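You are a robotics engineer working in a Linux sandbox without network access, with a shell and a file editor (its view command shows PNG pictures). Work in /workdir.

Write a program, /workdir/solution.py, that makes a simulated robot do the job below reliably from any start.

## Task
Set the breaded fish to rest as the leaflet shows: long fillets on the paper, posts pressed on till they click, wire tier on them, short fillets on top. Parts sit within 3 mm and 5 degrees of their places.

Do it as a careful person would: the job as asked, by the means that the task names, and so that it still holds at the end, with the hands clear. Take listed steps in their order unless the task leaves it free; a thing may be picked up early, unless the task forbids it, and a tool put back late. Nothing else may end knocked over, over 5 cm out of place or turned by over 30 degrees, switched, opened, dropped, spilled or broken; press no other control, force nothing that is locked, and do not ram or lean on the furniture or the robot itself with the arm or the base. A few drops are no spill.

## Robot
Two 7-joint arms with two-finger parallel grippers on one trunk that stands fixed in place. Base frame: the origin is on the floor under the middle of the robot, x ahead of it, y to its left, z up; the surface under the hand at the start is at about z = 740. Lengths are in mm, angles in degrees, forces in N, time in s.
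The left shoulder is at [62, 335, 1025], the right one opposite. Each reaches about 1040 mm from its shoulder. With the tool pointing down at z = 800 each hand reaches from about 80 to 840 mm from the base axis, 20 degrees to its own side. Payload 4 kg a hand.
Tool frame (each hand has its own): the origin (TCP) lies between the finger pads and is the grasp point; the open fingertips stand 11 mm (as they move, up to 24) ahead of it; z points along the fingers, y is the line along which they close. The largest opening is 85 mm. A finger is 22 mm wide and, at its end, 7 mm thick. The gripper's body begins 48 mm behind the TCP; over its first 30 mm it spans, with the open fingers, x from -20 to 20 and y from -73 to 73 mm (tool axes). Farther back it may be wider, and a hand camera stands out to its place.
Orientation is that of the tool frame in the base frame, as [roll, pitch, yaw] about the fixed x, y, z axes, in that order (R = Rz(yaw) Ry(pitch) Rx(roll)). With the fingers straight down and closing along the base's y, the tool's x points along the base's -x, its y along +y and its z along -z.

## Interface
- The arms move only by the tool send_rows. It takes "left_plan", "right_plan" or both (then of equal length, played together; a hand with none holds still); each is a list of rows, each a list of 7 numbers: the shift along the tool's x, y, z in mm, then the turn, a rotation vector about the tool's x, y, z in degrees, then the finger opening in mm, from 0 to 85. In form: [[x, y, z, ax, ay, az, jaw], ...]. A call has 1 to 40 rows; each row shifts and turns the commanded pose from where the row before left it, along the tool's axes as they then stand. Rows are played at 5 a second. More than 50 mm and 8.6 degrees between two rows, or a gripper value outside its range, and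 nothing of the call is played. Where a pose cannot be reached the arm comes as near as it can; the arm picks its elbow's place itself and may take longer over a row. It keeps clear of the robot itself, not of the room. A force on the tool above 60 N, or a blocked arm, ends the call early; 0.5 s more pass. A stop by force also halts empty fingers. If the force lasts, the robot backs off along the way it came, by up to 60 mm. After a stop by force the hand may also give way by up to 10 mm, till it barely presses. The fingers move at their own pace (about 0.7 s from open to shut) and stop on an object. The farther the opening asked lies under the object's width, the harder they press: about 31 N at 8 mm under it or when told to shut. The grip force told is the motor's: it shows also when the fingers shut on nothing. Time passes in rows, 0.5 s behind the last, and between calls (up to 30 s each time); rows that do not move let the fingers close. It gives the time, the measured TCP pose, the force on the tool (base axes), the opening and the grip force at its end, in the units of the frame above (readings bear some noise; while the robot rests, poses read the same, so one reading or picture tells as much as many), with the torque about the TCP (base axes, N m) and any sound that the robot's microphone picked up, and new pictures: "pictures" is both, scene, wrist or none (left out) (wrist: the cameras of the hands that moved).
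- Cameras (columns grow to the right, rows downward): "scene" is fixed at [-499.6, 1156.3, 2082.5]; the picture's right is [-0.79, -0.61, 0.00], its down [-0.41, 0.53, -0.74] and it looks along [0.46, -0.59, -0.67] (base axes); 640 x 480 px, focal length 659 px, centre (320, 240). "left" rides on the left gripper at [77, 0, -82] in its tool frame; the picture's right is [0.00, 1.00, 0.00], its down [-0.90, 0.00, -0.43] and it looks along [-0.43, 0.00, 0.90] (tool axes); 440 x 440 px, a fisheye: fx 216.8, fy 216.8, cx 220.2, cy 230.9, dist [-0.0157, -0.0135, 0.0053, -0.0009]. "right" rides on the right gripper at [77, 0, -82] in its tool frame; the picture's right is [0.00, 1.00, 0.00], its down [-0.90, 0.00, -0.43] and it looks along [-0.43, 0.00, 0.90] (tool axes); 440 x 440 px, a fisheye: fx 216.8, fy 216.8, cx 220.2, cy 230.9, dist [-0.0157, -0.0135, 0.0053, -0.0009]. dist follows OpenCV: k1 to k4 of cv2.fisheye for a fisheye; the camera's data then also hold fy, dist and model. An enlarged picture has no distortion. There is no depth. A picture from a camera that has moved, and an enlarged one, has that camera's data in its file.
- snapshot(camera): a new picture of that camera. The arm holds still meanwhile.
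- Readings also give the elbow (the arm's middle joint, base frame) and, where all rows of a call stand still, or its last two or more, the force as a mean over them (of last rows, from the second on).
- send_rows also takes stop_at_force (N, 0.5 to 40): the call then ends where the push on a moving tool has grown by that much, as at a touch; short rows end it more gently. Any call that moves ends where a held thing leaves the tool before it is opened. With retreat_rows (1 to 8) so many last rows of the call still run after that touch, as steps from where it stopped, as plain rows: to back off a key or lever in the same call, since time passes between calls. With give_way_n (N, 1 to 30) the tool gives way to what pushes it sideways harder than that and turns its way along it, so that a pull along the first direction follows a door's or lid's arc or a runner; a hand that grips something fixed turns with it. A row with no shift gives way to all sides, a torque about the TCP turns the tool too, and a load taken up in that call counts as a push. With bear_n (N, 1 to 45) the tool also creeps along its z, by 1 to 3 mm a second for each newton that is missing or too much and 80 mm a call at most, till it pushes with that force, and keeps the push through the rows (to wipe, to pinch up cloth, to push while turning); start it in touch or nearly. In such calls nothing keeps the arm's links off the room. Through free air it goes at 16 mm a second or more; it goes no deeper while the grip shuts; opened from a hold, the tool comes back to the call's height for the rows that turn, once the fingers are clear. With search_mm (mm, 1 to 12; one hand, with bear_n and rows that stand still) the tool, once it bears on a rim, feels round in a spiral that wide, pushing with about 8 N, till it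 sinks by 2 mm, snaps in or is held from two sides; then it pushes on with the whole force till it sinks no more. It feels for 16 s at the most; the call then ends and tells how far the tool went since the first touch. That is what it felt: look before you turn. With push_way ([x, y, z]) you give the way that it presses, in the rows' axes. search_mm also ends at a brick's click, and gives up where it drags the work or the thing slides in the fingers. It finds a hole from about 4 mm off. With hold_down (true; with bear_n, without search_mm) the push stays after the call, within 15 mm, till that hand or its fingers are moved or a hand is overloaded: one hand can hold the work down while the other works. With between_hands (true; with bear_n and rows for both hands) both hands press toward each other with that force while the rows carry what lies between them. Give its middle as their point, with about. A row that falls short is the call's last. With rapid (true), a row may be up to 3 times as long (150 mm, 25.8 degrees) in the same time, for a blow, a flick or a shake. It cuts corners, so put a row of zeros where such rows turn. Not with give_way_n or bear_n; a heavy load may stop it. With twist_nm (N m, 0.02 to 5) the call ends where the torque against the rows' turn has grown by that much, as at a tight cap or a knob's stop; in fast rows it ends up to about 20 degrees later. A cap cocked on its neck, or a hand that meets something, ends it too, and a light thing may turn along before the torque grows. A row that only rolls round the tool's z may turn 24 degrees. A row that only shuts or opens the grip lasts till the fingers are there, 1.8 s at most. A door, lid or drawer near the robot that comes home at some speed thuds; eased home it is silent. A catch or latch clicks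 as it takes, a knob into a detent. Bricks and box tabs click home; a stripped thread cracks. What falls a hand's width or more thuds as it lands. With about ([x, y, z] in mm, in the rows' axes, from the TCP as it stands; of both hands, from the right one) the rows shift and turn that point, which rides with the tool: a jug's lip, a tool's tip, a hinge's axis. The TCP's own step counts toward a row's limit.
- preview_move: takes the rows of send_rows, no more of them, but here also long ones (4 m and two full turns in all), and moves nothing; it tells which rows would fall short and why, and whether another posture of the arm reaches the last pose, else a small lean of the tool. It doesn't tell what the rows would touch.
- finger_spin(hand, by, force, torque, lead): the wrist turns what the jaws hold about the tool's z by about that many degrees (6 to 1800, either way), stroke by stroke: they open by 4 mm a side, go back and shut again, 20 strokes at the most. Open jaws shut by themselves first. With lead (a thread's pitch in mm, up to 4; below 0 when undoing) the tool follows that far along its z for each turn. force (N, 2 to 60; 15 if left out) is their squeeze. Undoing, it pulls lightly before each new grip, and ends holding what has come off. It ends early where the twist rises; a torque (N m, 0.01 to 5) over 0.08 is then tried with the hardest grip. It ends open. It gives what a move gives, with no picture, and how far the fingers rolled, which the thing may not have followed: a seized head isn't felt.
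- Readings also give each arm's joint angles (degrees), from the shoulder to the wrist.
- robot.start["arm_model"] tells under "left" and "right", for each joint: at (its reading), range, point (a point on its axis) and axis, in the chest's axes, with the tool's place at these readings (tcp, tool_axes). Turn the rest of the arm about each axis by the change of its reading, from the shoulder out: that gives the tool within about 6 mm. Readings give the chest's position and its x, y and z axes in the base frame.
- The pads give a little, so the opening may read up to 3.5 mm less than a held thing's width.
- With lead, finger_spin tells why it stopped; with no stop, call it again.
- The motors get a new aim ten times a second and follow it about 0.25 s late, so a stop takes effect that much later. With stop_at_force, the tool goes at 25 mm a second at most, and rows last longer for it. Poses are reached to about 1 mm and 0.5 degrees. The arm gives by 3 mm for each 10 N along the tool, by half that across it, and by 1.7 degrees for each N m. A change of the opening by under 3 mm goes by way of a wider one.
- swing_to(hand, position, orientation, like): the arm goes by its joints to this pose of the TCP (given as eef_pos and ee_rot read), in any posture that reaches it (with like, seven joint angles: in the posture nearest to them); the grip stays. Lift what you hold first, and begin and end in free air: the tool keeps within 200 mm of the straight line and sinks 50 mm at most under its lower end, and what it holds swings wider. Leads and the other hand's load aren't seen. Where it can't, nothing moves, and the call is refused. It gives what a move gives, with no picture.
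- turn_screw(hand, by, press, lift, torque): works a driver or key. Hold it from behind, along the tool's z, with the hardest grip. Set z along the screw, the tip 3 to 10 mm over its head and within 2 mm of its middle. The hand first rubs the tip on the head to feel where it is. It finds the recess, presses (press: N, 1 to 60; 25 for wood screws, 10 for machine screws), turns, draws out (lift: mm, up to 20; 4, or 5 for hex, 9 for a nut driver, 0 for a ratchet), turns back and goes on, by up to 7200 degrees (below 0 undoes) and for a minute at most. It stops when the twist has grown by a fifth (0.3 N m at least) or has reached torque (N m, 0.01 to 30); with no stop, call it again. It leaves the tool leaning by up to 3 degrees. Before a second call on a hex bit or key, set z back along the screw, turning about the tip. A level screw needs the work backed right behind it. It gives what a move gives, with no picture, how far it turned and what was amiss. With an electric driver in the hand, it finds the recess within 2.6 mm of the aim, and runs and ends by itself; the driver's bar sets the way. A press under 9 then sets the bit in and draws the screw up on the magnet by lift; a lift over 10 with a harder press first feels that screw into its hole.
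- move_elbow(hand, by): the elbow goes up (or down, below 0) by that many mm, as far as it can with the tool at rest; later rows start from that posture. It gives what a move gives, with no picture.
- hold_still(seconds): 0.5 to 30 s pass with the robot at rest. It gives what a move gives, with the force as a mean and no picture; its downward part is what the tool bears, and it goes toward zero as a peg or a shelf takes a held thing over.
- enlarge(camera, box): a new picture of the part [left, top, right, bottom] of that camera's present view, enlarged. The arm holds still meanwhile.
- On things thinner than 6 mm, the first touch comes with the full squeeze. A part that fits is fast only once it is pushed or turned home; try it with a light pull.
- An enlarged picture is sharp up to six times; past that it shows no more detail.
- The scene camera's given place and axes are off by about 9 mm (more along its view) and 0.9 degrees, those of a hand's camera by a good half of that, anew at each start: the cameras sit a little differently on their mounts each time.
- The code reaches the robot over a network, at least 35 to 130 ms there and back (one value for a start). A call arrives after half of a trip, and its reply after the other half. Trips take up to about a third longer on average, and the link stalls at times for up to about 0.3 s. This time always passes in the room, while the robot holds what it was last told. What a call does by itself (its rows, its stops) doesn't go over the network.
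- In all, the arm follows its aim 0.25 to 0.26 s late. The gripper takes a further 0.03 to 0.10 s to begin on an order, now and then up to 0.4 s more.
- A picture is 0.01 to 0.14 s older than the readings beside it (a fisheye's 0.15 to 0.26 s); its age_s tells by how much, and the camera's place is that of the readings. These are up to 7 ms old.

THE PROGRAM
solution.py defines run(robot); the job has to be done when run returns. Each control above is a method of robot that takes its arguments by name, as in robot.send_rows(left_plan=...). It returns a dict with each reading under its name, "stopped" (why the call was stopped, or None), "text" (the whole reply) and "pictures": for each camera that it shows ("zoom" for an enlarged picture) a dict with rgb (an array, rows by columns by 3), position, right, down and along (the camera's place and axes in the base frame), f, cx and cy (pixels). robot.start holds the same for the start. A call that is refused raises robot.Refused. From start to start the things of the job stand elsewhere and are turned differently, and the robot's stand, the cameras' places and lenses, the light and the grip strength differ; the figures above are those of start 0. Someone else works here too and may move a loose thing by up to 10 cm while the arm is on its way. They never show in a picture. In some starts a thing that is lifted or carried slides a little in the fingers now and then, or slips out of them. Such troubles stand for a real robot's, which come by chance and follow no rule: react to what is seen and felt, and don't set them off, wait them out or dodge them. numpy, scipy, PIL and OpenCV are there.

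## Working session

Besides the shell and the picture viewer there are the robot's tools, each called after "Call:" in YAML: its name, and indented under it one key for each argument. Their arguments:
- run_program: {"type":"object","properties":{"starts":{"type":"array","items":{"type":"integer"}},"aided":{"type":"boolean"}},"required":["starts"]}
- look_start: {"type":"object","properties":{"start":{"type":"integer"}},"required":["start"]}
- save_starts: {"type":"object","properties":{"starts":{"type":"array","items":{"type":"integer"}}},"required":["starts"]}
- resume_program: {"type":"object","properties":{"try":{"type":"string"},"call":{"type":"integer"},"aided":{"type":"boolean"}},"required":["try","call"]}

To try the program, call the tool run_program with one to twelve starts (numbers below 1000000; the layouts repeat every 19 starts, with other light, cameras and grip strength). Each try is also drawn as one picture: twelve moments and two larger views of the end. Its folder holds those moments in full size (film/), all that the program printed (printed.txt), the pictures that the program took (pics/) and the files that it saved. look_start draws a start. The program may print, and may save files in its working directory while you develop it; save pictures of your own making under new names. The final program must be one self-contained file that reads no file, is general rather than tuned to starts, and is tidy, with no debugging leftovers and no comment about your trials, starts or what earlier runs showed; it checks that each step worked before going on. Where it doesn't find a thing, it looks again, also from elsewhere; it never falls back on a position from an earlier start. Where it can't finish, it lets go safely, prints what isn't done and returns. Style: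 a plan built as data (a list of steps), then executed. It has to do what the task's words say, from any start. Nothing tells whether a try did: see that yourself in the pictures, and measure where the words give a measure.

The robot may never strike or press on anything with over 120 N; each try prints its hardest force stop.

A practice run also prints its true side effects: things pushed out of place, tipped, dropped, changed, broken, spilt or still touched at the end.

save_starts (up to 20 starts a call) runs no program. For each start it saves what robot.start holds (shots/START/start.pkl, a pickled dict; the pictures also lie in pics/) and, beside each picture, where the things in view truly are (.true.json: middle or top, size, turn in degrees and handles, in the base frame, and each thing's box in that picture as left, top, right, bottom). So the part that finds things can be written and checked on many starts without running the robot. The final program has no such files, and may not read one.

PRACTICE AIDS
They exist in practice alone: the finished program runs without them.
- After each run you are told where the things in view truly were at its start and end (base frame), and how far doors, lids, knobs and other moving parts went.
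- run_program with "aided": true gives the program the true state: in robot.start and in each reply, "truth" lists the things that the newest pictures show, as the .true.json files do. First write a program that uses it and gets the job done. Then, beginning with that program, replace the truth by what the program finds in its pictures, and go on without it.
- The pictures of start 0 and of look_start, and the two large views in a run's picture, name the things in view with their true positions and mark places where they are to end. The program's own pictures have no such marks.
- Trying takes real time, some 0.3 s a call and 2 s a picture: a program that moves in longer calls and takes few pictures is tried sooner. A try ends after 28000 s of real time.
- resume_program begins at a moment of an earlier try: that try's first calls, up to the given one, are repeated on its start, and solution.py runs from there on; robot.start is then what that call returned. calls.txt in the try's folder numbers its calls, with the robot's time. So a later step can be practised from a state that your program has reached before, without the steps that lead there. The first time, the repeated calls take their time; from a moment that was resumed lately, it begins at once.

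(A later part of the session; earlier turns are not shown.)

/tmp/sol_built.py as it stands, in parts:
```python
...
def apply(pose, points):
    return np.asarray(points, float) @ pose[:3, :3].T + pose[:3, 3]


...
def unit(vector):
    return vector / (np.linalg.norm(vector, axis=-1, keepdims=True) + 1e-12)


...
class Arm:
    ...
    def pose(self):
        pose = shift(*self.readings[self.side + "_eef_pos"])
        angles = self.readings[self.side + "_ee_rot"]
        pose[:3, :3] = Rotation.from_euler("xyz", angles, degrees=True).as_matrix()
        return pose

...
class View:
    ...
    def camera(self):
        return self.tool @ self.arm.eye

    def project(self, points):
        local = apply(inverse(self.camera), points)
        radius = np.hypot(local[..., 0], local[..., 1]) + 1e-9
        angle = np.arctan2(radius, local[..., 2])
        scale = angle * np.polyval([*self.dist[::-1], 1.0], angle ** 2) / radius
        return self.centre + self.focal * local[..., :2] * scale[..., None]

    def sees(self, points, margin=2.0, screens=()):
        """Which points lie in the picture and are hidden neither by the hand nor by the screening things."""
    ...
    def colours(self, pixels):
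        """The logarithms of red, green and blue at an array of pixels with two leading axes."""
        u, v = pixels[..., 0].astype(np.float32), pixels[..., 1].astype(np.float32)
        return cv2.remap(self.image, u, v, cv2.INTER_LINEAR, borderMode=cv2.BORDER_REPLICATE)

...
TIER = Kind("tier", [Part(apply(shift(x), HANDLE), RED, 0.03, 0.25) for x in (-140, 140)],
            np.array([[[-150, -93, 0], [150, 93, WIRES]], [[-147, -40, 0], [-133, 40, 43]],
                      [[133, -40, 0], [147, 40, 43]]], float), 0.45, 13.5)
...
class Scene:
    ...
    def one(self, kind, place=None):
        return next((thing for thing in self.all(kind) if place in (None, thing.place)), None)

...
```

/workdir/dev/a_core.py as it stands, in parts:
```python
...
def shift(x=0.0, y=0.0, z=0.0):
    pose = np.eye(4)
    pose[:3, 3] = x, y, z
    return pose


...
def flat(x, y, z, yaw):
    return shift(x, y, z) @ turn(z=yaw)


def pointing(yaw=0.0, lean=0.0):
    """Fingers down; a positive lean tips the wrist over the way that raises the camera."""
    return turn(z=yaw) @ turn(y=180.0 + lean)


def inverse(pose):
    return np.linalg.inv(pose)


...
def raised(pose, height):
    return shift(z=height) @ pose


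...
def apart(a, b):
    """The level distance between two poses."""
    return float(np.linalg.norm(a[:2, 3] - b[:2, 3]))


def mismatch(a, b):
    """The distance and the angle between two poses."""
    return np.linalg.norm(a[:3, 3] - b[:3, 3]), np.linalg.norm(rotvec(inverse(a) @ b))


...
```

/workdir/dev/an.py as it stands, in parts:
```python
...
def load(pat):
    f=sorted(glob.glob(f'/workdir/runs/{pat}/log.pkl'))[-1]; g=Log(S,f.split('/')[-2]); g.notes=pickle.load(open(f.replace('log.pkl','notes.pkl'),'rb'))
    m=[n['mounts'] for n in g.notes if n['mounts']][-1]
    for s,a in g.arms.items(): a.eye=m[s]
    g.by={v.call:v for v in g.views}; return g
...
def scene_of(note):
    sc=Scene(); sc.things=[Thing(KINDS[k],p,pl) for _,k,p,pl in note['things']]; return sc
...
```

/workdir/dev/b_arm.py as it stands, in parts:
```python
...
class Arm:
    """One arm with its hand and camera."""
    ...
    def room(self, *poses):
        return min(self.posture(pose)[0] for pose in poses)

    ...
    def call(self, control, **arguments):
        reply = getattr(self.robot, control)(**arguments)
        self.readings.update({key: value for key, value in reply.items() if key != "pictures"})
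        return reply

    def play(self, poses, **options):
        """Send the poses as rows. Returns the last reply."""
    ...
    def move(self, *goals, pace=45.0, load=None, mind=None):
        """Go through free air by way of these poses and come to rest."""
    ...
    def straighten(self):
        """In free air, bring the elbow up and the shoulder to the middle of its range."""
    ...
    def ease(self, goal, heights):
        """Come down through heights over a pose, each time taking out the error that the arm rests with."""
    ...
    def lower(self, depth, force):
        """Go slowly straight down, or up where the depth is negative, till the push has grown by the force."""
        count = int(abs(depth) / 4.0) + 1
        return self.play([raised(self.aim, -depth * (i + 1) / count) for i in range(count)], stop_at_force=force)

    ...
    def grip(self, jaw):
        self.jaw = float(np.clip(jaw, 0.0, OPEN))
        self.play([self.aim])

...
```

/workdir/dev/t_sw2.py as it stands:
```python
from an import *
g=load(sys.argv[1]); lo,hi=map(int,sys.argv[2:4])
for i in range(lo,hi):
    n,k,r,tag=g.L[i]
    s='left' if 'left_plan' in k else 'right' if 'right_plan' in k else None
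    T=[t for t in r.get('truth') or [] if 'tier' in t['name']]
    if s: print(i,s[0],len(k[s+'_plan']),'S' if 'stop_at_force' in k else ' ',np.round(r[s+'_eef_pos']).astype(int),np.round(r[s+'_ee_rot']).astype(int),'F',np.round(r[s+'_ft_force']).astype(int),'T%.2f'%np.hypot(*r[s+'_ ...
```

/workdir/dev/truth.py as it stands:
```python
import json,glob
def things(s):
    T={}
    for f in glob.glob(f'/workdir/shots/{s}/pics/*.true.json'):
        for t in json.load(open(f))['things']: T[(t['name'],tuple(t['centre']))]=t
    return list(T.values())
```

```bash
cd /workdir/dev; export OMP_NUM_THREADS=1 OPENBLAS_NUM_THREADS=1; python3 t_sw2.py 020_start231 345 352; echo; python3 t_sw2.py 020_start234 335 440 | cut -c1-120; echo; python3 t_sw2.py 020_start221 343 400 | cut -c1-120
```

```text
345 l 15   [572 210 925] [177   0  -3] F [ 0  0 -1] T0.04 w 0.4 ([565.0, 74.0, 814.0], 13)  the held thing left the tool;
346 l 16   [310 590 939] [-180    0    0] F [0 1 0] T0.04 w 0.4 ([565.0, 74.0, 814.0], 13) 
347 r 10   [ 391 -468  948] [-180    0  -66] F [0 0 0] T0.05 w 85.4 ([565.0, 74.0, 814.0], 13) 
349 r 13   [ 400 -465  960] [-180    0 -157] F [ 0  1 -1] T0.03 w 85.4 ([565.0, 74.0, 814.0], 13) 
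351 r 4   [ 400 -465  960] [-180    0 -160] F [0 0 0] T0.04 w 85.4 ([565.0, 74.0, 814.0], 13) 

335 l 1 S [529 372 912] [177   0  -3] F [ 0  0 -2] T0.39 w 13.2 ([521.0, 231.0, 888.0], 0) 
336 l 1 S [525 355 911] [177   0  -3] F [ 0  0 -3] T0.35 w 13.2 ([519.0, 214.0, 887.0], 0) 
337 l 4   [526 355 911] [177   0  -2] F [ 0  0 -2] T0.08 w 17.2 ([520.0, 229.0, 835.0], 21) 
338 l 3   [526 355 912] [177   0  -2] F [ 0  0 -2] T0.07 w 17.2 ([520.0, 229.0, 835.0], 21) 
339 l 3   [525 355 912] [-180    0   -2] F [ 1  0 -1] T0.06 w 16.7 ([519.0, 230.0, 834.0], 21) 
340 l 3   [525 354 912] [-177    0   -2] F [ 0  0 -2] T0.08 w 16.6 ([519.0, 229.0, 834.0], 21) 
341 l 3   [525 353 912] [-174    0   -2] F [ 0 -1 -3] T0.15 w 15.8 ([519.0, 230.0, 834.0], 21) 
342 l 3   [525 353 911] [-171    0   -3] F [ 0  1 -2] T0.19 w 15.3 ([519.0, 230.0, 833.0], 21) 
343 l 3   [525 352 912] [-168    0   -3] F [ 0  0 -2] T0.13 w 14.9 ([519.0, 230.0, 833.0], 21) 
344 l 3   [525 351 911] [-165    0   -3] F [ 0  0 -3] T0.21 w 14.0 ([519.0, 230.0, 833.0], 21) 
345 l 3   [526 350 911] [-162    0   -3] F [ 1  0 -3] T0.21 w 13.7 ([519.0, 230.0, 833.0], 22) 
346 l 3   [526 350 911] [-159    0   -3] F [ 0  0 -1] T0.04 w 12.8 ([519.0, 231.0, 832.0], 22) 
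347 l 3   [525 349 912] [-157    0   -3] F [0 0 0] T0.32 w 13.3 ([520.0, 231.0, 833.0], 22) 
348 l 24   [525 354 911] [178   0  -2] F [ 0  0 -2] T0.38 w 13.6 ([519.0, 214.0, 877.0], 4) 
349 l 1 S [523 337 910] [177   0  -2] F [ 0  1 -3] T0.36 w 13.6 ([518.0, 197.0, 877.0], 3) 
350 l 1 S [520 320 910] [177   0  -1] F [-1  0 -2] T0.33 w 13.6 ([517.0, 180.0, 877.0], 3) 
351 l 1 S [517 304 910] [177   0   0] F [ 0  0 -2] T0.39 w 13.6 ([515.0, 163.0, 877.0], 3) 
352 l 1 S [516 296 908] [177   0   0] F [ 0  1 -2] T0.38 w 13.6 ([516.0, 155.0, 876.0], 3) 
353 l 1 S [516 295 899] [177   0   0] F [ 0  1 -2] T0.35 w 13.6 ([516.0, 155.0, 866.0], 3) 
354 l 1 S [516 295 900] [177   0   0] F [ 0  0 -1] T0.38 w 13.6 ([516.0, 155.0, 867.0], 3) 
355 l 1 S [516 295 900] [177   0   0] F [-1  0 -3] T0.38 w 13.6 ([516.0, 155.0, 867.0], 3) 
356 r 26   [ 522   14 1000] [180 -10 127] F [1 0 1] T0.02 w 85.4 ([516.0, 155.0, 867.0], 3) 
358 r 15   [569 -49 966] [180 -55 127] F [-1 -1  0] T0.02 w 85.4 ([516.0, 155.0, 867.0], 3) 
361 r 40   [ 392 -454  943] [-178    1    4] F [0 0 1] T0.02 w 85.4 ([516.0, 155.0, 866.0], 3) 
362 r 5   [ 385 -469  942] [180   0   0] F [-1  0 -1] T0.02 w 85.4 ([516.0, 155.0, 866.0], 3) 
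363 l 1 S [515 297 889] [176   0   0] F [ 1  0 -3] T0.38 w 13.9 ([515.0, 156.0, 857.0], 3) 
364 l 1 S [515 297 889] [176   0   0] F [ 0  0 -4] T0.35 w 13.9 ([515.0, 156.0, 857.0], 3) 
365 l 1 S [515 296 889] [176   0   0] F [-1  0 -2] T0.37 w 13.9 ([515.0, 156.0, 857.0], 3) 
366 l 1 S [515 297 893] [176   0   0] F [ 0  0 -2] T0.37 w 13.9 ([515.0, 156.0, 861.0], 3) 
367 l 1 S [515 296 902] [176   0   0] F [ 1  1 -3] T0.39 w 13.9 ([514.0, 156.0, 870.0], 3) 
368 l 1 S [515 297 910] [176   0   0] F [ 0  1 -3] T0.38 w 13.9 ([515.0, 156.0, 878.0], 3) 
369 l 1 S [515 296 915] [176   0   0] F [ 0  0 -3] T0.36 w 13.9 ([515.0, 156.0, 883.0], 3) 
370 l 1 S [516 304 914] [176   0   0] F [ 0  0 -4] T0.37 w 13.9 ([515.0, 164.0, 883.0], 3) 
371 l 1 S [519 322 915] [176   0  -1] F [ 0  1 -3] T0.37 w 13.9 ([517.0, 181.0, 883.0], 3) 
372 l 1 S [522 338 914] [176   0  -2] F [ 0  0 -3] T0.38 w 13.9 ([517.0, 197.0, 883.0], 3) 
373 l 1 S [526 355 915] [176   0  -2] F [ 0  0 -3] T0.38 w 13.9 ([519.0, 214.0, 883.0], 3) 
374 l 1 S [528 372 915] [176   0  -3] F [ 0  1 -3] T0.39 w 13.9 ([521.0, 231.0, 883.0], 3) 
375 l 1 S [530 388 914] [176   0  -4] F [ 0  1 -2] T0.36 w 13.9 ([520.0, 248.0, 882.0], 3) 
376 l 1 S [534 405 915] [176   0  -4] F [ 0  1 -2] T0.37 w 13.9 ([523.0, 265.0, 883.0], 3) 
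377 l 1 S [537 422 914] [176   0  -5] F [ 0  0 -2] T0.40 w 13.9 ([523.0, 282.0, 883.0], 3) 
378 l 1 S [540 440 914] [176   0  -6] F [ 1 -1 -3] T0.38 w 13.9 ([524.0, 300.0, 883.0], 3) 
379 l 1 S [542 456 914] [176   0  -7] F [ 0 -1 -4] T0.36 w 13.9 ([526.0, 316.0, 883.0], 3) 
380 l 1 S [545 473 915] [176   0  -8] F [-1  0 -2] T0.36 w 13.9 ([526.0, 333.0, 883.0], 3) 
381 l 1 S [548 489 914] [176   0  -8] F [ 1  0 -3] T0.35 w 13.9 ([527.0, 349.0, 882.0], 3) 
382 l 1 S [551 506 914] [176   0  -9] F [ 0  0 -3] T0.35 w 13.9 ([527.0, 367.0, 882.0], 3) 
383 l 1 S [554 523 914] [176   0 -10] F [ 0  0 -3] T0.41 w 13.9 ([529.0, 384.0, 882.0], 3) 
384 l 1 S [557 539 913] [176   0 -10] F [ 0  0 -2] T0.37 w 13.9 ([531.0, 401.0, 881.0], 3) 
385 l 1 S [560 555 913] [176   0 -11] F [-1  0 -3] T0.38 w 13.9 ([531.0, 418.0, 881.0], 3) 
386 l 1 S [563 571 914] [176   0 -12] F [ 0  0 -3] T0.40 w 13.9 ([532.0, 434.0, 881.0], 3) 
387 l 1 S [565 588 914] [176   0 -13] F [ 0  0 -3] T0.36 w 13.9 ([532.0, 451.0, 881.0], 3) 
388 l 1 S [568 605 914] [176   0 -14] F [ 1  0 -3] T0.40 w 13.9 ([534.0, 468.0, 881.0], 3) 
389 l 1 S [571 622 914] [176   0 -14] F [ 0  1 -3] T0.38 w 13.9 ([536.0, 486.0, 881.0], 4) 
390 l 1 S [575 638 913] [176   0 -15] F [ 0  0 -2] T0.36 w 13.9 ([536.0, 503.0, 880.0], 4) 
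391 l 1 S [577 654 913] [176   0 -16] F [ 0  0 -3] T0.32 w 13.9 ([537.0, 519.0, 880.0], 4) 
392 l 1 S [580 671 914] [176   0 -16] F [ 0  1 -2] T0.39 w 13.9 ([539.0, 536.0, 881.0], 3) 
393 l 1 S [583 687 913] [176   0 -17] F [ 0  0 -3] T0.39 w 13.9 ([540.0, 552.0, 880.0], 4) 
394 l 1 S [586 704 914] [176   0 -18] F [ 0  1 -3] T0.37 w 14.4 ([541.0, 570.0, 878.0], 4) 
395 l 3   [586 703 914] [178   0 -18] F [ 1  0 -2] T0.34 w 15.3 ([542.0, 574.0, 862.0], 10) 
396 l 3   [586 702 914] [-178    0  -18] F [ 0 -1 -3] T0.37 w 15.7 ([543.0, 578.0, 847.0], 16) 
397 l 3   [586 701 915] [-176    0  -18] F [ 1  0 -2] T0.32 w 16.0 ([544.0, 582.0, 838.0], 20) 
398 l 3   [585 700 914] [-173    0  -18] F [ 0  0 -2] T0.27 w 16.0 ([545.0, 585.0, 830.0], 23) 
399 l 3   [585 700 914] [-170    0  -18] F [ 0 -1 -2] T0.22 w 15.9 ([547.0, 585.0, 830.0], 23) 
400 l 3   [585 698 914] [-166    0  -18] F [ 0  0 -3] T0.19 w 14.8 ([547.0, 585.0, 830.0], 23) 
401 l 3   [585 698 914] [-163    0  -18] F [ 0  0 -2] T0.14 w 14.3 ([547.0, 585.0, 829.0], 23) 
402 l 3   [584 697 913] [-161    0  -18] F [ 0  0 -1] T0.15 w 13.8 ([548.0, 585.0, 829.0], 23) 
403 l 3   [584 696 913] [-158    0  -18] F [ 0  0 -1] T0.10 w 12.7 ([548.0, 586.0, 828.0], 23) 
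404 l 3   [584 696 913] [-155    0  -18] F [ 0  1 -1] T0.25 w 13.2 ([549.0, 586.0, 828.0], 23) 
405 l 26   [586 703 914] [176   0 -18] F [ 0  0 -2] T0.14 w 16.2 ([548.0, 584.0, 825.0], 22) 
406 l 1 S [589 719 913] [176   0 -19] F [ 0  0 -2] T0.17 w 16.2 ([548.0, 600.0, 824.0], 22) 
407 l 3   [588 719 914] [179   0 -19] F [ 1  0 -2] T0.11 w 15.2 ([548.0, 601.0, 824.0], 22) 
408 l 3   [588 718 914] [-178    0  -19] F [ 1  0 -2] T0.11 w 14.7 ([549.0, 602.0, 824.0], 22) 
409 l 3   [588 717 913] [-175    0  -19] F [ 0  1 -1] T0.09 w 14.7 ([549.0, 602.0, 824.0], 22) 
410 l 3   [587 716 913] [-172    0  -19] F [ 0  0 -1] T0.11 w 14.2 ([549.0, 602.0, 824.0], 22) 
411 l 3   [587 716 913] [-169    0  -19] F [ 0  0 -1] T0.08 w 13.6 ([549.0, 602.0, 823.0], 22) 
412 l 3   [587 716 914] [-166    0  -19] F [-1  0 -1] T0.10 w 13.6 ([549.0, 604.0, 824.0], 22) 
413 l 3   [586 714 912] [-163    0  -19] F [ 0  0 -2] T0.18 w 13.1 ([549.0, 603.0, 823.0], 22) 
414 l 3   [587 713 913] [-160    0  -19] F [ 1  0 -2] T0.17 w 13.1 ([549.0, 604.0, 823.0], 22) 
415 l 21   [593 737 927] [-175    0  -19] F [ 0  1 -1] T0.03 w 0.1 ([557.0, 630.0, 769.0], 0)  the held thing left the t
416 l 40 S [593 735 773] [-175    0  -19] F [0 0 1] T0.02 w 0.1 ([557.0, 631.0, 769.0], 3)  the force on the tool change
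417 l 1   [594 735 774] [-175    0  -19] F [ 0 -2  2] T0.02 w 33.5 ([559.0, 638.0, 769.0], 3) 
418 l 8   [593 736 824] [-175    0  -19] F [0 0 0] T0.03 w 33.9 ([560.0, 640.0, 769.0], 3) 
419 l 1   [593 736 823] [-175    0  -19] F [1 0 0] T0.03 w 33.9 ([560.0, 640.0, 769.0], 3) 
420 l 7   [592 736 872] [-175    0  -19] F [-1  0  0] T0.03 w 33.9 ([560.0, 640.0, 769.0], 3) 
421 l 21   [521 161 857] [ 180  -10 -111] F [-1  0  0] T0.01 w 85.2 ([560.0, 640.0, 769.0], 3) 
423 l 4   [533 191 859] [-180  -24 -112] F [1 1 0] T0.04 w 85.2 ([560.0, 640.0, 769.0], 3) 
425 l 6   [554 243 862] [-180  -49 -112] F [-1  0  0] T0.00 w 85.2 ([560.0, 640.0, 769.0], 3) 
427 l 5   [559 255 863] [-180  -55 -112] F [1 0 0] T0.02 w 85.2 ([560.0, 640.0, 769.0], 3) 
429 l 1   [559 255 863] [-180  -55 -112] F [0 0 0] T0.02 w 85.2 ([560.0, 640.0, 769.0], 3) 
430 l 3   [560 256 872] [-180  -55 -112] F [ 0  0 -1] T0.03 w 85.2 ([560.0, 640.0, 769.0], 3) 
431 l 40   [310 590 941] [-180    0    0] F [0 1 0] T0.01 w 85.2 ([560.0, 640.0, 769.0], 3) 
432 l 1   [310 590 941] [-180    0    0] F [0 0 0] T0.01 w 85.2 ([560.0, 640.0, 769.0], 3) 
434 r 23   [ 407 -386  963] [-180    0 -129] F [1 1 0] T0.04 w 85.4 ([560.0, 640.0, 769.0], 3) 
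436 r 12   [ 399 -464  960] [-180    0 -160] F [0 0 1] T0.02 w 85.4 ([560.0, 640.0, 769.0], 3) 
438 r 40   [ 580 -465 1000] [-180  -15    0] F [-1  0  0] T0.03 w 85.4 ([560.0, 640.0, 769.0], 3) 
439 r 1   [ 580 -465 1000] [-180  -15    0] F [0 0 0] T0.03 w 85.4 ([560.0, 640.0, 769.0], 3) 

343 l 1 S [556 434 918] [-179    0  140] F [ 0  0 -2] T0.35 w 12.8 ([465.0, 326.0, 892.0], 0) 
344 l 4   [556 434 918] [-179    0  140] F [-1  0 -2] T0.32 w 17.5 ([478.0, 341.0, 830.0], 25) 
345 l 3   [556 434 918] [-179    0  140] F [ 0  0 -3] T0.29 w 17.5 ([478.0, 341.0, 830.0], 25) 
346 l 3   [555 434 919] [179   0 140] F [-1 -1 -2] T0.06 w 17.5 ([478.0, 342.0, 829.0], 26) 
347 l 3   [555 432 919] [175   0 140] F [ 0  0 -2] T0.22 w 16.7 ([478.0, 342.0, 829.0], 26) 
348 l 3   [554 432 918] [172   0 140] F [ 0  0 -2] T0.21 w 16.3 ([478.0, 342.0, 828.0], 26) 
349 l 3   [553 431 918] [169   0 139] F [ 0  1 -3] T0.31 w 16.0 ([477.0, 342.0, 828.0], 25) 
350 l 3   [553 431 918] [166   0 140] F [ 0  0 -2] T0.29 w 15.2 ([478.0, 342.0, 829.0], 25) 
351 l 3   [553 431 918] [163   0 140] F [ 1  1 -4] T0.29 w 14.4 ([479.0, 343.0, 828.0], 25) 
352 l 3   [552 431 917] [160   0 140] F [ 0  0 -2] T0.18 w 13.9 ([479.0, 343.0, 828.0], 25) 
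353 l 3   [552 430 917] [157   0 140] F [ 0  0 -3] T0.25 w 13.3 ([479.0, 343.0, 828.0], 25) 
354 l 3   [552 430 918] [155   0 140] F [ 0 -1 -1] T0.03 w 12.7 ([480.0, 343.0, 827.0], 26) 
355 l 24   [555 434 918] [-179    0  140] F [ 0  0 -2] T0.40 w 14.2 ([465.0, 328.0, 874.0], 5) 
356 l 1 S [558 418 917] [-179    0  138] F [ 0 -1 -3] T0.35 w 14.2 ([466.0, 315.0, 874.0], 5) 
357 l 3   [558 419 918] [178   0 138] F [ 0 -1 -2] T0.35 w 14.2 ([468.0, 317.0, 867.0], 8) 
358 l 3   [558 419 918] [175   0 138] F [ 0  0 -3] T0.32 w 14.4 ([470.0, 321.0, 854.0], 13) 
359 l 3   [558 418 918] [172   0 138] F [ 0 -1 -2] T0.30 w 14.4 ([473.0, 323.0, 846.0], 16) 
360 l 3   [557 418 918] [169   0 138] F [ 0  0 -2] T0.32 w 14.4 ([475.0, 326.0, 838.0], 20) 
361 l 3   [557 417 918] [166   0 138] F [ 1  0 -2] T0.20 w 14.4 ([477.0, 327.0, 834.0], 22) 
362 l 3   [556 417 917] [163   0 138] F [ 0 -1 -2] T0.15 w 13.6 ([477.0, 327.0, 834.0], 22) 
363 l 3   [555 416 917] [160   0 138] F [ 0  0 -2] T0.12 w 13.2 ([478.0, 327.0, 833.0], 22) 
364 l 3   [555 416 917] [158   0 138] F [0 0 0] T0.12 w 12.7 ([479.0, 327.0, 832.0], 22) 
365 l 22   [560 421 917] [-179    0  138] F [1 5 1] T0.24 w 15.7 ([478.0, 332.0, 823.0], 24) 
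366 l 1 S [561 405 918] [-179    0  136] F [0 5 0] T0.41 w 15.1 ([471.0, 322.0, 826.0], 23) 
367 l 3   [561 404 918] [178   0 136] F [ 1  4 -1] T0.26 w 14.6 ([471.0, 321.0, 827.0], 24) 
368 l 3   [560 403 918] [176   0 136] F [0 3 0] T0.22 w 14.2 ([470.0, 321.0, 828.0], 24) 
369 l 3   [560 402 918] [172   0 136] F [-1  3  0] T0.26 w 14.2 ([471.0, 321.0, 828.0], 23) 
370 l 3   [560 402 917] [169   0 136] F [-1  2 -2] T0.22 w 13.9 ([471.0, 321.0, 828.0], 23) 
371 l 3   [559 401 917] [166   0 136] F [-1  1 -1] T0.19 w 13.8 ([471.0, 320.0, 830.0], 24) 
372 l 3   [559 401 917] [164   0 136] F [0 2 0] T0.17 w 12.8 ([471.0, 320.0, 831.0], 24) 
373 l 3   [558 400 917] [161   0 136] F [0 3 0] T0.21 w 12.8 ([471.0, 319.0, 832.0], 25) 
374 l 20   [562 404 918] [-179    0  137] F [1 2 0] T0.14 w 14.0 ([469.0, 321.0, 826.0], 23) 
375 l 1 S [564 389 917] [-178    0  136] F [ 1 -1  1] T0.06 w 0.0 ([471.0, 328.0, 780.0], 7) the held thing left the too
376 l 24   [310 589 942] [-180    0    0] F [0 0 1] T0.01 w 0.0 ([471.0, 328.0, 780.0], 7) 
377 r 27   [ 400 -464  960] [ 180    0 -160] F [ 0  0 -1] T0.00 w 85.2 ([471.0, 328.0, 780.0], 7) 
379 r 33   [ 579 -465 1000] [180 -15   0] F [0 0 0] T0.04 w 85.2 ([471.0, 328.0, 780.0], 7) 
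381 r 11   [ 581 -221  999] [180 -15   0] F [0 0 0] T0.02 w 85.2 ([471.0, 328.0, 780.0], 7) 
383 r 33   [ 400 -221  960] [180   0 160] F [-1  0 -1] T0.04 w 85.2 ([471.0, 328.0, 780.0], 7) 
385 r 27   [ 385 -470  939] [-180    0    0] F [0 0 1] T0.02 w 85.2 ([471.0, 328.0, 780.0], 7) 
386 l 29   [400 570 961] [180   0 175] F [1 1 0] T0.02 w 84.8 ([471.0, 328.0, 780.0], 7) 
388 l 35   [ 580  561 1000] [180 -15   0] F [0 0 1] T0.02 w 84.8 ([471.0, 328.0, 780.0], 7) 
390 l 11   [ 579  299 1002] [180 -15   0] F [0 0 0] T0.02 w 84.8 ([471.0, 328.0, 780.0], 7) 
392 l 11   [ 578   41 1000] [180 -15   0] F [0 0 0] T0.03 w 84.8 ([471.0, 328.0, 780.0], 7) 
394 l 10   [527  40 987] [-172   -6  -54] F [ 0 -1  0] T0.04 w 84.8 ([471.0, 328.0, 780.0], 7) 
396 l 6   [493  40 980] [-172    0  -87] F [ 0 -1 -1] T0.04 w 84.8 ([471.0, 328.0, 780.0], 7) 
398 l 8   [447  40 969] [-177    2 -132] F [-1 -1  0] T0.03 w 84.8 ([471.0, 328.0, 780.0], 7) 
```

View /workdir/runs/020_start230/film.png

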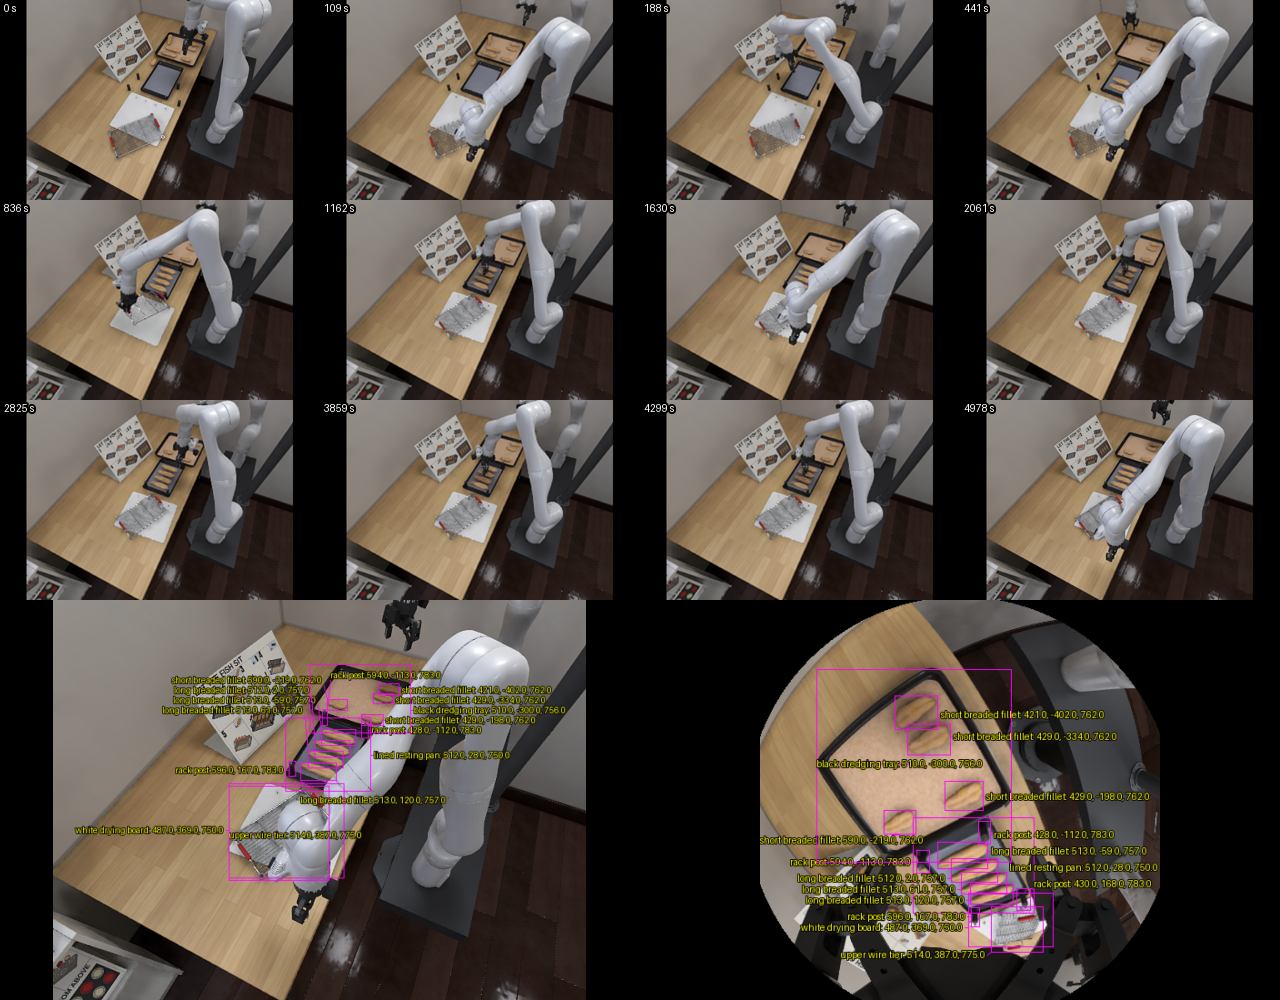

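```bash
cd /workdir/dev; export OMP_NUM_THREADS=1 OPENBLAS_NUM_THREADS=1; python3 - <<'E'
from an import *
g=load('020_start233')
n=[n for n in g.notes if n['name']=='take' and n['args'][0][1]=='tier'][0]
print(n['calls']); 
w=[m for m in g.notes if m['name']=='approach' and m['args'][0][1]=='tier'][0]
T=scene_of(w).one(TIER); print(T.pose)
# rectify the plane of each handle bow from the best views
ims=[]
for side in (-140,140):
    ys=np.arange(-100,100,.25); zs=np.arange(50,-8,-.25)
    P=np.stack([np.full((len(zs),len(ys)),side),*np.meshgrid(ys,zs)],-1); W=apply(T.pose,P); c=W[len(zs)//2,len(ys)//2]
    V=[v for v in g.views if v.call<n['calls'][1] and v.sees(W[::40,::80]).mean()>.9]
    V.sort(key=lambda v:-abs(unit(v.camera[:3,3]-c)@T.pose[:3,0])/np.linalg.norm(v.camera[:3,3]-c))
    for v in V[:2]:
        im=(np.exp(v.colours(v.project(W)))-12).clip(0,255).astype('u1').copy()
        for y in range(-100,100,10): cv2.line(im,((y+100)*4,0),((y+100)*4,8 if y%50 else 20),(0,0,255),1)
        for z in range(0,50,10): cv2.line(im,(0,(50-z)*4),(15,(50-z)*4),(0,0,255),1)
        print(side,v.call,np.linalg.norm(v.camera[:3,3]-c)); ims.append(im)
cv2.imwrite('/workdir/my/a.png',np.vstack(ims)[...,::-1])
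E
```

```text
(293, 309)
[[ -1.    -0.02  -0.   415.05]
 [  0.02  -1.     0.   441.48]
 [ -0.     0.     1.   747.63]
 [  0.     0.     0.     1.  ]]
-140 297 360.5903936235632
-140 40 370.69638226919085
140 305 305.33022545348905
140 197 535.1628516534902
```

View /workdir/my/a.png

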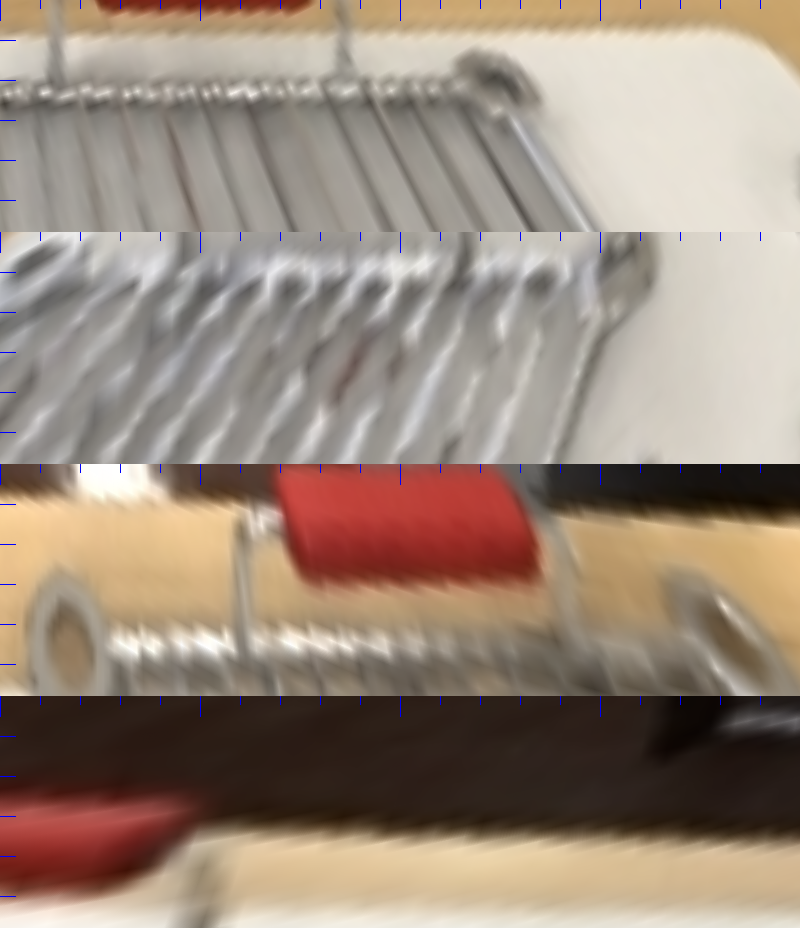

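```bash
cd /workdir/dev; cat > exp_tier.py <<'E'

def run(robot):
    readings=dict(robot.start); right,arm=[Arm(robot,s,readings) for s in ('right','left')]
    def tier():
        r=arm.call('snapshot',camera='left'); t=[t for t in r['truth'] if 'tier' in t['name']][0]; return t
    arm.jaw=40; arm.straighten()
    arm.move(shift(480,480,1000)@pointing(180))
    for y,depth,jaws in ((0,11,(0,7,8.5)),(0,5,(0,7,8.5,10)),(0,0,(0,7,8.5,10)),(0,-4,(0,7,8.5,10)),(43,-4,(0,0.6,1.5)),(-43,-4,(0,))):
        for jaw in jaws:
            t=tier(); P=flat(*t['centre'][:2],748,t['yaw'])
            opts=[P@shift(x,y,36.4+depth)@pointing(yaw) for x in (-140,140) for yaw in (90,-90)]
            tool=max(opts,key=lambda p:min(arm.room(p),20)-apart(p,arm.aim)/50-mismatch(p,arm.aim)[1]/100)
            arm.jaw=36; arm.move(raised(tool,50)); arm.ease(tool,(30,15)); arm.lower(arm.pose[2,3]-tool[2,3],6.0)
            off=(inverse(P)@arm.pose)[:3,3].round(1)
            arm.grip(jaw); w0=arm.width; f0=readings['left_finger_force']
            arm.move(raised(arm.aim,50),pace=10)
            out=[]
            for k in range(2):
                arm.play([arm.aim]*15); t=tier(); out.append((arm.width,t['tilt'],t['centre'][2],round(float(np.hypot(*readings['left_wrist_torque'][:2])),2)))
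            if jaw==0:
                for k in range(2):
                    arm.play([raised(arm.aim,12*(-1)**k*(i%2)) for i in range(1,9)])
                t=tier(); out.append(('shaken',arm.width,t['tilt'],t['centre'][2]))
            print(y,depth,'jaw',jaw,off,'w',w0,'F',f0,out)
            arm.lower(56,5.0); arm.grip(36); arm.move(raised(arm.aim,50))
E
cat a_core.py b_arm.py c_view.py exp_tier.py > ../solution.py
```

```text
(no output)
```

Call:
run_program:
  starts: [91,74]
  aided: true

```text
start 91: the program ran to its end; ended at 488 s after 287 calls; force stops 0; side effects: none; picture: runs/021_start91/film.png
truly, at the start (base frame, mm): lined resting pan middle [594.0, 155.0, 750.0], turned -88.0 degrees; upper wire tier middle [621.0, 577.0, 769.0], turned 153.0 degrees; long breaded fillet middle [626.0, -98.0, 762.0], turned -87.0 degrees; long breaded fillet middle [641.0, -166.0, 762.0], turned -83.0 degrees; long breaded fillet middle [592.0, -399.0, 750.0], turned 91.0 degrees; long breaded fillet middle [638.0, -299.0, 762.0], turned -94.0 degrees; short breaded fillet middle [422.0, -104.0, 762.0], turned 5.0 degrees; short breaded fillet middle [392.0, 44.0, 750.0], turned 62.0 degrees; short breaded fillet middle [473.0, -216.0, 762.0], turned -61.0 degrees; short breaded fillet middle [449.0, -392.0, 750.0], turned 127.0 degrees; rack post middle [368.0, 417.0, 776.0], turned 121.0 degrees; rack post middle [739.0, 319.0, 776.0], turned 171.0 degrees; rack post middle [407.0, 273.0, 776.0], turned 94.0 degrees; rack post middle [380.0, 346.0, 776.0], turned -42.0 degrees; black dredging tray middle [560.0, -200.0, 756.0], turned -90.0 degrees; white drying board middle [567.0, 504.0, 750.0], turned -93.0 degrees
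truly, at the end (base frame, mm): lined resting pan middle [594.0, 155.0, 750.0], turned -88.0 degrees; upper wire tier middle [607.0, 689.0, 767.0], turned -165.0 degrees; long breaded fillet middle [626.0, -98.0, 762.0], turned -87.0 degrees; long breaded fillet middle [641.0, -166.0, 762.0], turned -83.0 degrees; long breaded fillet middle [592.0, -399.0, 750.0], turned 91.0 degrees; long breaded fillet middle [638.0, -299.0, 762.0], turned -94.0 degrees; short breaded fillet middle [422.0, -104.0, 762.0], turned 5.0 degrees; short breaded fillet middle [392.0, 44.0, 750.0], turned 62.0 degrees; short breaded fillet middle [473.0, -216.0, 762.0], turned -61.0 degrees; short breaded fillet middle [449.0, -392.0, 750.0], turned 127.0 degrees; rack post middle [368.0, 417.0, 776.0], turned 121.0 degrees; rack post middle [739.0, 319.0, 776.0], turned 171.0 degrees; rack post middle [407.0, 273.0, 776.0], turned 94.0 degrees; rack post middle [380.0, 346.0, 776.0], turned -42.0 degrees; white drying board middle [567.0, 504.0, 750.0], turned -93.0 degrees; black dredging tray middle [560.0, -200.0, 756.0], turned -90.0 degrees
0 11 jaw 0 [ 1.398e+02 -1.000e-01  4.660e+01] w 12.7 F 20.0 [(13.1, 2, 814.0, 0.36), (13.1, 2, 814.0, 0.35), ('shaken', 15.2, 10, 796.0)]
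0 11 jaw 7 [141.   -0.5  48.2] w 12.9 F 12.0 [(14.8, 9, 796.0, 0.36), (14.8, 9, 796.0, 0.35)]
0 11 jaw 8.5 [139.6  -0.5  48.4] w 13.0 F 10.1 [(14.7, 10, 794.0, 0.18), (14.7, 10, 794.0, 0.15)]
0 5 jaw 0 [140.6  -0.4  41.4] w 12.6 F 19.7 [(12.6, 2, 814.0, 0.37), (12.6, 2, 813.0, 0.34), ('shaken', 14.3, 9, 796.0)]
0 5 jaw 7 [140.8   0.4  41.1] w 12.8 F 11.2 [(14.8, 10, 794.0, 0.16), (14.8, 10, 794.0, 0.15)]
0 5 jaw 8.5 [1.397e+02 1.000e-01 4.160e+01] w 12.7 F 10.3 [(15.0, 10, 795.0, 0.1), (15.0, 10, 794.0, 0.12)]
0 5 jaw 10 [140.2   0.   41.6] w 12.8 F 6.7 [(15.1, 10, 795.0, 0.11), (15.1, 10, 795.0, 0.1)]
0 0 jaw 0 [139.6  -0.6  37.1] w 12.8 F 19.7 [(12.8, 2, 814.0, 0.38), (12.8, 2, 814.0, 0.36), ('shaken', 14.4, 9, 795.0)]
0 0 jaw 7 [141.    0.2  36.3] w 12.9 F 10.7 [(15.1, 10, 794.0, 0.22), (15.1, 10, 794.0, 0.2)]
0 0 jaw 8.5 [140.   -0.3  36. ] w 12.7 F 9.2 [(14.6, 10, 794.0, 0.08), (14.6, 10, 794.0, 0.06)]
0 0 jaw 10 [140.1   0.6  35.1] w 12.8 F 6.6 [(14.7, 10, 794.0, 0.17), (14.7, 10, 794.0, 0.15)]
0 -4 jaw 0 [140.4  -0.9  33.2] w 12.3 F 19.3 [(12.8, 2, 814.0, 0.39), (12.8, 2, 814.0, 0.36), ('shaken', 14.2, 9, 796.0)]
0 -4 jaw 7 [139.6  -0.6  31.2] w 12.5 F 10.5 [(14.6, 10, 795.0, 0.21), (14.6, 10, 795.0, 0.22)]
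0 -4 jaw 8.5 [140.    0.2  32.6] w 12.7 F 9.9 [(14.5, 10, 794.0, 0.16), (14.5, 10, 794.0, 0.19)]
0 -4 jaw 10 [139.7   0.3  32.9] w 12.7 F 6.8 [(14.6, 10, 794.0, 0.15), (14.6, 10, 794.0, 0.16)]
43 -4 jaw 0 [139.6  43.4  31.9] w 3.8 F 16.8 [(3.8, 1, 817.0, 0.39), (3.8, 1, 817.0, 0.36), ('shaken', 3.9, 13, 794.0)]
43 -4 jaw 0.6 [140.5  43.7  31.9] w 4.0 F 16.7 [(4.8, 13, 795.0, 0.35), (4.8, 13, 795.0, 0.34)]
43 -4 jaw 1.5 [139.8  42.3  32.7] w 4.0 F 16.4 [(5.2, 12, 795.0, 0.39), (5.2, 12, 795.0, 0.39)]
-43 -4 jaw 0 [141.  -43.4  30.6] w 4.1 F 17.1 [(4.1, 3, 816.0, 0.41), (4.1, 3, 816.0, 0.37), ('shaken', 4.1, 2, 815.0)]

start 74: the program ran to its end; ended at 488 s after 289 calls; force stops 0; side effects: none; picture: runs/021_start74/film.png
truly, at the start (base frame, mm): lined resting pan middle [566.0, 53.0, 750.0], turned -92.0 degrees; upper wire tier middle [614.0, 483.0, 769.0], turned -30.0 degrees; long breaded fillet middle [645.0, -203.0, 762.0], turned -89.0 degrees; long breaded fillet middle [618.0, -266.0, 762.0], turned 88.0 degrees; long breaded fillet middle [626.0, -334.0, 762.0], turned -92.0 degrees; long breaded fillet middle [679.0, -480.0, 750.0], turned -93.0 degrees; short breaded fillet middle [479.0, -198.0, 762.0], turned -87.0 degrees; short breaded fillet middle [471.0, -266.0, 762.0], turned 88.0 degrees; short breaded fillet middle [369.0, -259.0, 750.0], turned -170.0 degrees; short breaded fillet middle [489.0, -419.0, 762.0], turned 109.0 degrees; rack post middle [383.0, 59.0, 776.0], turned -120.0 degrees; rack post middle [735.0, 222.0, 776.0], turned 13.0 degrees; rack post middle [722.0, -13.0, 776.0], turned -47.0 degrees; rack post middle [529.0, 227.0, 762.0], turned -20.0 degrees; black dredging tray middle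 [560.0, -300.0, 756.0], turned -90.0 degrees
truly, at the end (base frame, mm): lined resting pan middle [566.0, 53.0, 750.0], turned -92.0 degrees; upper wire tier middle [616.0, 486.0, 769.0], turned -31.0 degrees; long breaded fillet middle [645.0, -203.0, 762.0], turned -89.0 degrees; long breaded fillet middle [618.0, -266.0, 762.0], turned 88.0 degrees; long breaded fillet middle [626.0, -334.0, 762.0], turned -92.0 degrees; long breaded fillet middle [679.0, -480.0, 750.0], turned -93.0 degrees; short breaded fillet middle [479.0, -198.0, 762.0], turned -87.0 degrees; short breaded fillet middle [471.0, -266.0, 762.0], turned 88.0 degrees; short breaded fillet middle [369.0, -259.0, 750.0], turned -170.0 degrees; short breaded fillet middle [489.0, -419.0, 762.0], turned 109.0 degrees; rack post middle [383.0, 59.0, 776.0], turned -120.0 degrees; rack post middle [735.0, 222.0, 776.0], turned 13.0 degrees; rack post middle [722.0, -13.0, 776.0], turned -47.0 degrees; rack post middle [529.0, 227.0, 762.0], turned -20.0 degrees; white drying board middle [564.0, 405.0, 750.0], turned -85.0 degrees; black dredging tray middle [560.0, -300.0, 756.0], turned -90.0 degrees
0 11 jaw 0 [-139.5    0.3   48.8] w 12.7 F 43.4 [(12.7, 1, 816.0, 0.39), (12.7, 1, 816.0, 0.35), ('shaken', 12.7, 1, 817.0)]
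0 11 jaw 7 [-139.5   -0.2   46.3] w 13.0 F 25.5 [(13.0, 1, 817.0, 0.36), (13.0, 1, 817.0, 0.36)]
0 11 jaw 8.5 [-138.6   -0.2   47.6] w 12.9 F 21.0 [(13.3, 2, 814.0, 0.35), (13.3, 2, 814.0, 0.38)]
0 5 jaw 0 [-139.4   -0.2   41.6] w 12.6 F 43.8 [(12.6, 1, 818.0, 0.41), (12.6, 1, 818.0, 0.37), ('shaken', 12.6, 1, 816.0)]
0 5 jaw 7 [-139.4   -1.    41.5] w 12.6 F 26.8 [(12.6, 1, 816.0, 0.34), (12.6, 1, 816.0, 0.34)]
0 5 jaw 8.5 [-140.    -0.3   41.7] w 12.7 F 21.1 [(12.7, 2, 814.0, 0.41), (12.7, 2, 814.0, 0.4)]
0 5 jaw 10 [-140.4    0.2   41.3] w 12.6 F 8.8 [(14.5, 9, 797.0, 0.35), (14.5, 9, 797.0, 0.36)]
0 0 jaw 0 [-139.9   -0.2   35.3] w 12.5 F 43.6 [(12.5, 1, 818.0, 0.37), (12.5, 1, 818.0, 0.41), ('shaken', 12.5, 1, 817.0)]
0 0 jaw 7 [-1.399e+02  1.000e-01  3.610e+01] w 12.1 F 25.0 [(12.8, 2, 814.0, 0.41), (12.8, 2, 814.0, 0.42)]
0 0 jaw 8.5 [-139.2   -1.1   36. ] w 12.6 F 16.7 [(13.8, 5, 808.0, 0.32), (13.8, 5, 808.0, 0.37)]
0 0 jaw 10 [-140.     0.3   35.8] w 12.7 F 8.6 [(14.0, 10, 795.0, 0.34), (14.0, 10, 795.0, 0.3)]
0 -4 jaw 0 [-140.6    0.8   32. ] w 12.4 F 43.8 [(12.4, 1, 817.0, 0.36), (12.4, 1, 817.0, 0.38), ('shaken', 12.4, 1, 817.0)]
0 -4 jaw 7 [-140.2   -0.4   31.9] w 12.7 F 25.0 [(12.7, 1, 816.0, 0.37), (12.7, 1, 816.0, 0.39)]
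0 -4 jaw 8.5 [-140.4    0.4   31.2] w 12.4 F 17.9 [(13.4, 4, 809.0, 0.38), (13.4, 4, 809.0, 0.34)]
0 -4 jaw 10 [-139.8   -0.2   32.7] w 12.5 F 9.2 [(14.2, 10, 794.0, 0.25), (14.2, 10, 794.0, 0.22)]
43 -4 jaw 0 [-140.2   42.6   33.1] w 4.0 F 40.7 [(4.0, 1, 818.0, 0.37), (4.0, 1, 818.0, 0.39), ('shaken', 4.0, 1, 818.0)]
43 -4 jaw 0.6 [-140.6   44.    32.3] w 4.1 F 40.1 [(4.1, 0, 819.0, 0.37), (4.1, 0, 819.0, 0.41)]
43 -4 jaw 1.5 [-139.2   43.2   32.2] w 4.1 F 40.6 [(4.1, 1, 818.0, 0.38), (4.1, 1, 818.0, 0.38)]
-43 -4 jaw 0 [-139.4  -42.8   31.2] w 4.0 F 40.2 [(4.0, 1, 818.0, 0.41), (4.0, 1, 818.0, 0.38), ('shaken', 4.0, 1, 818.0)]
```

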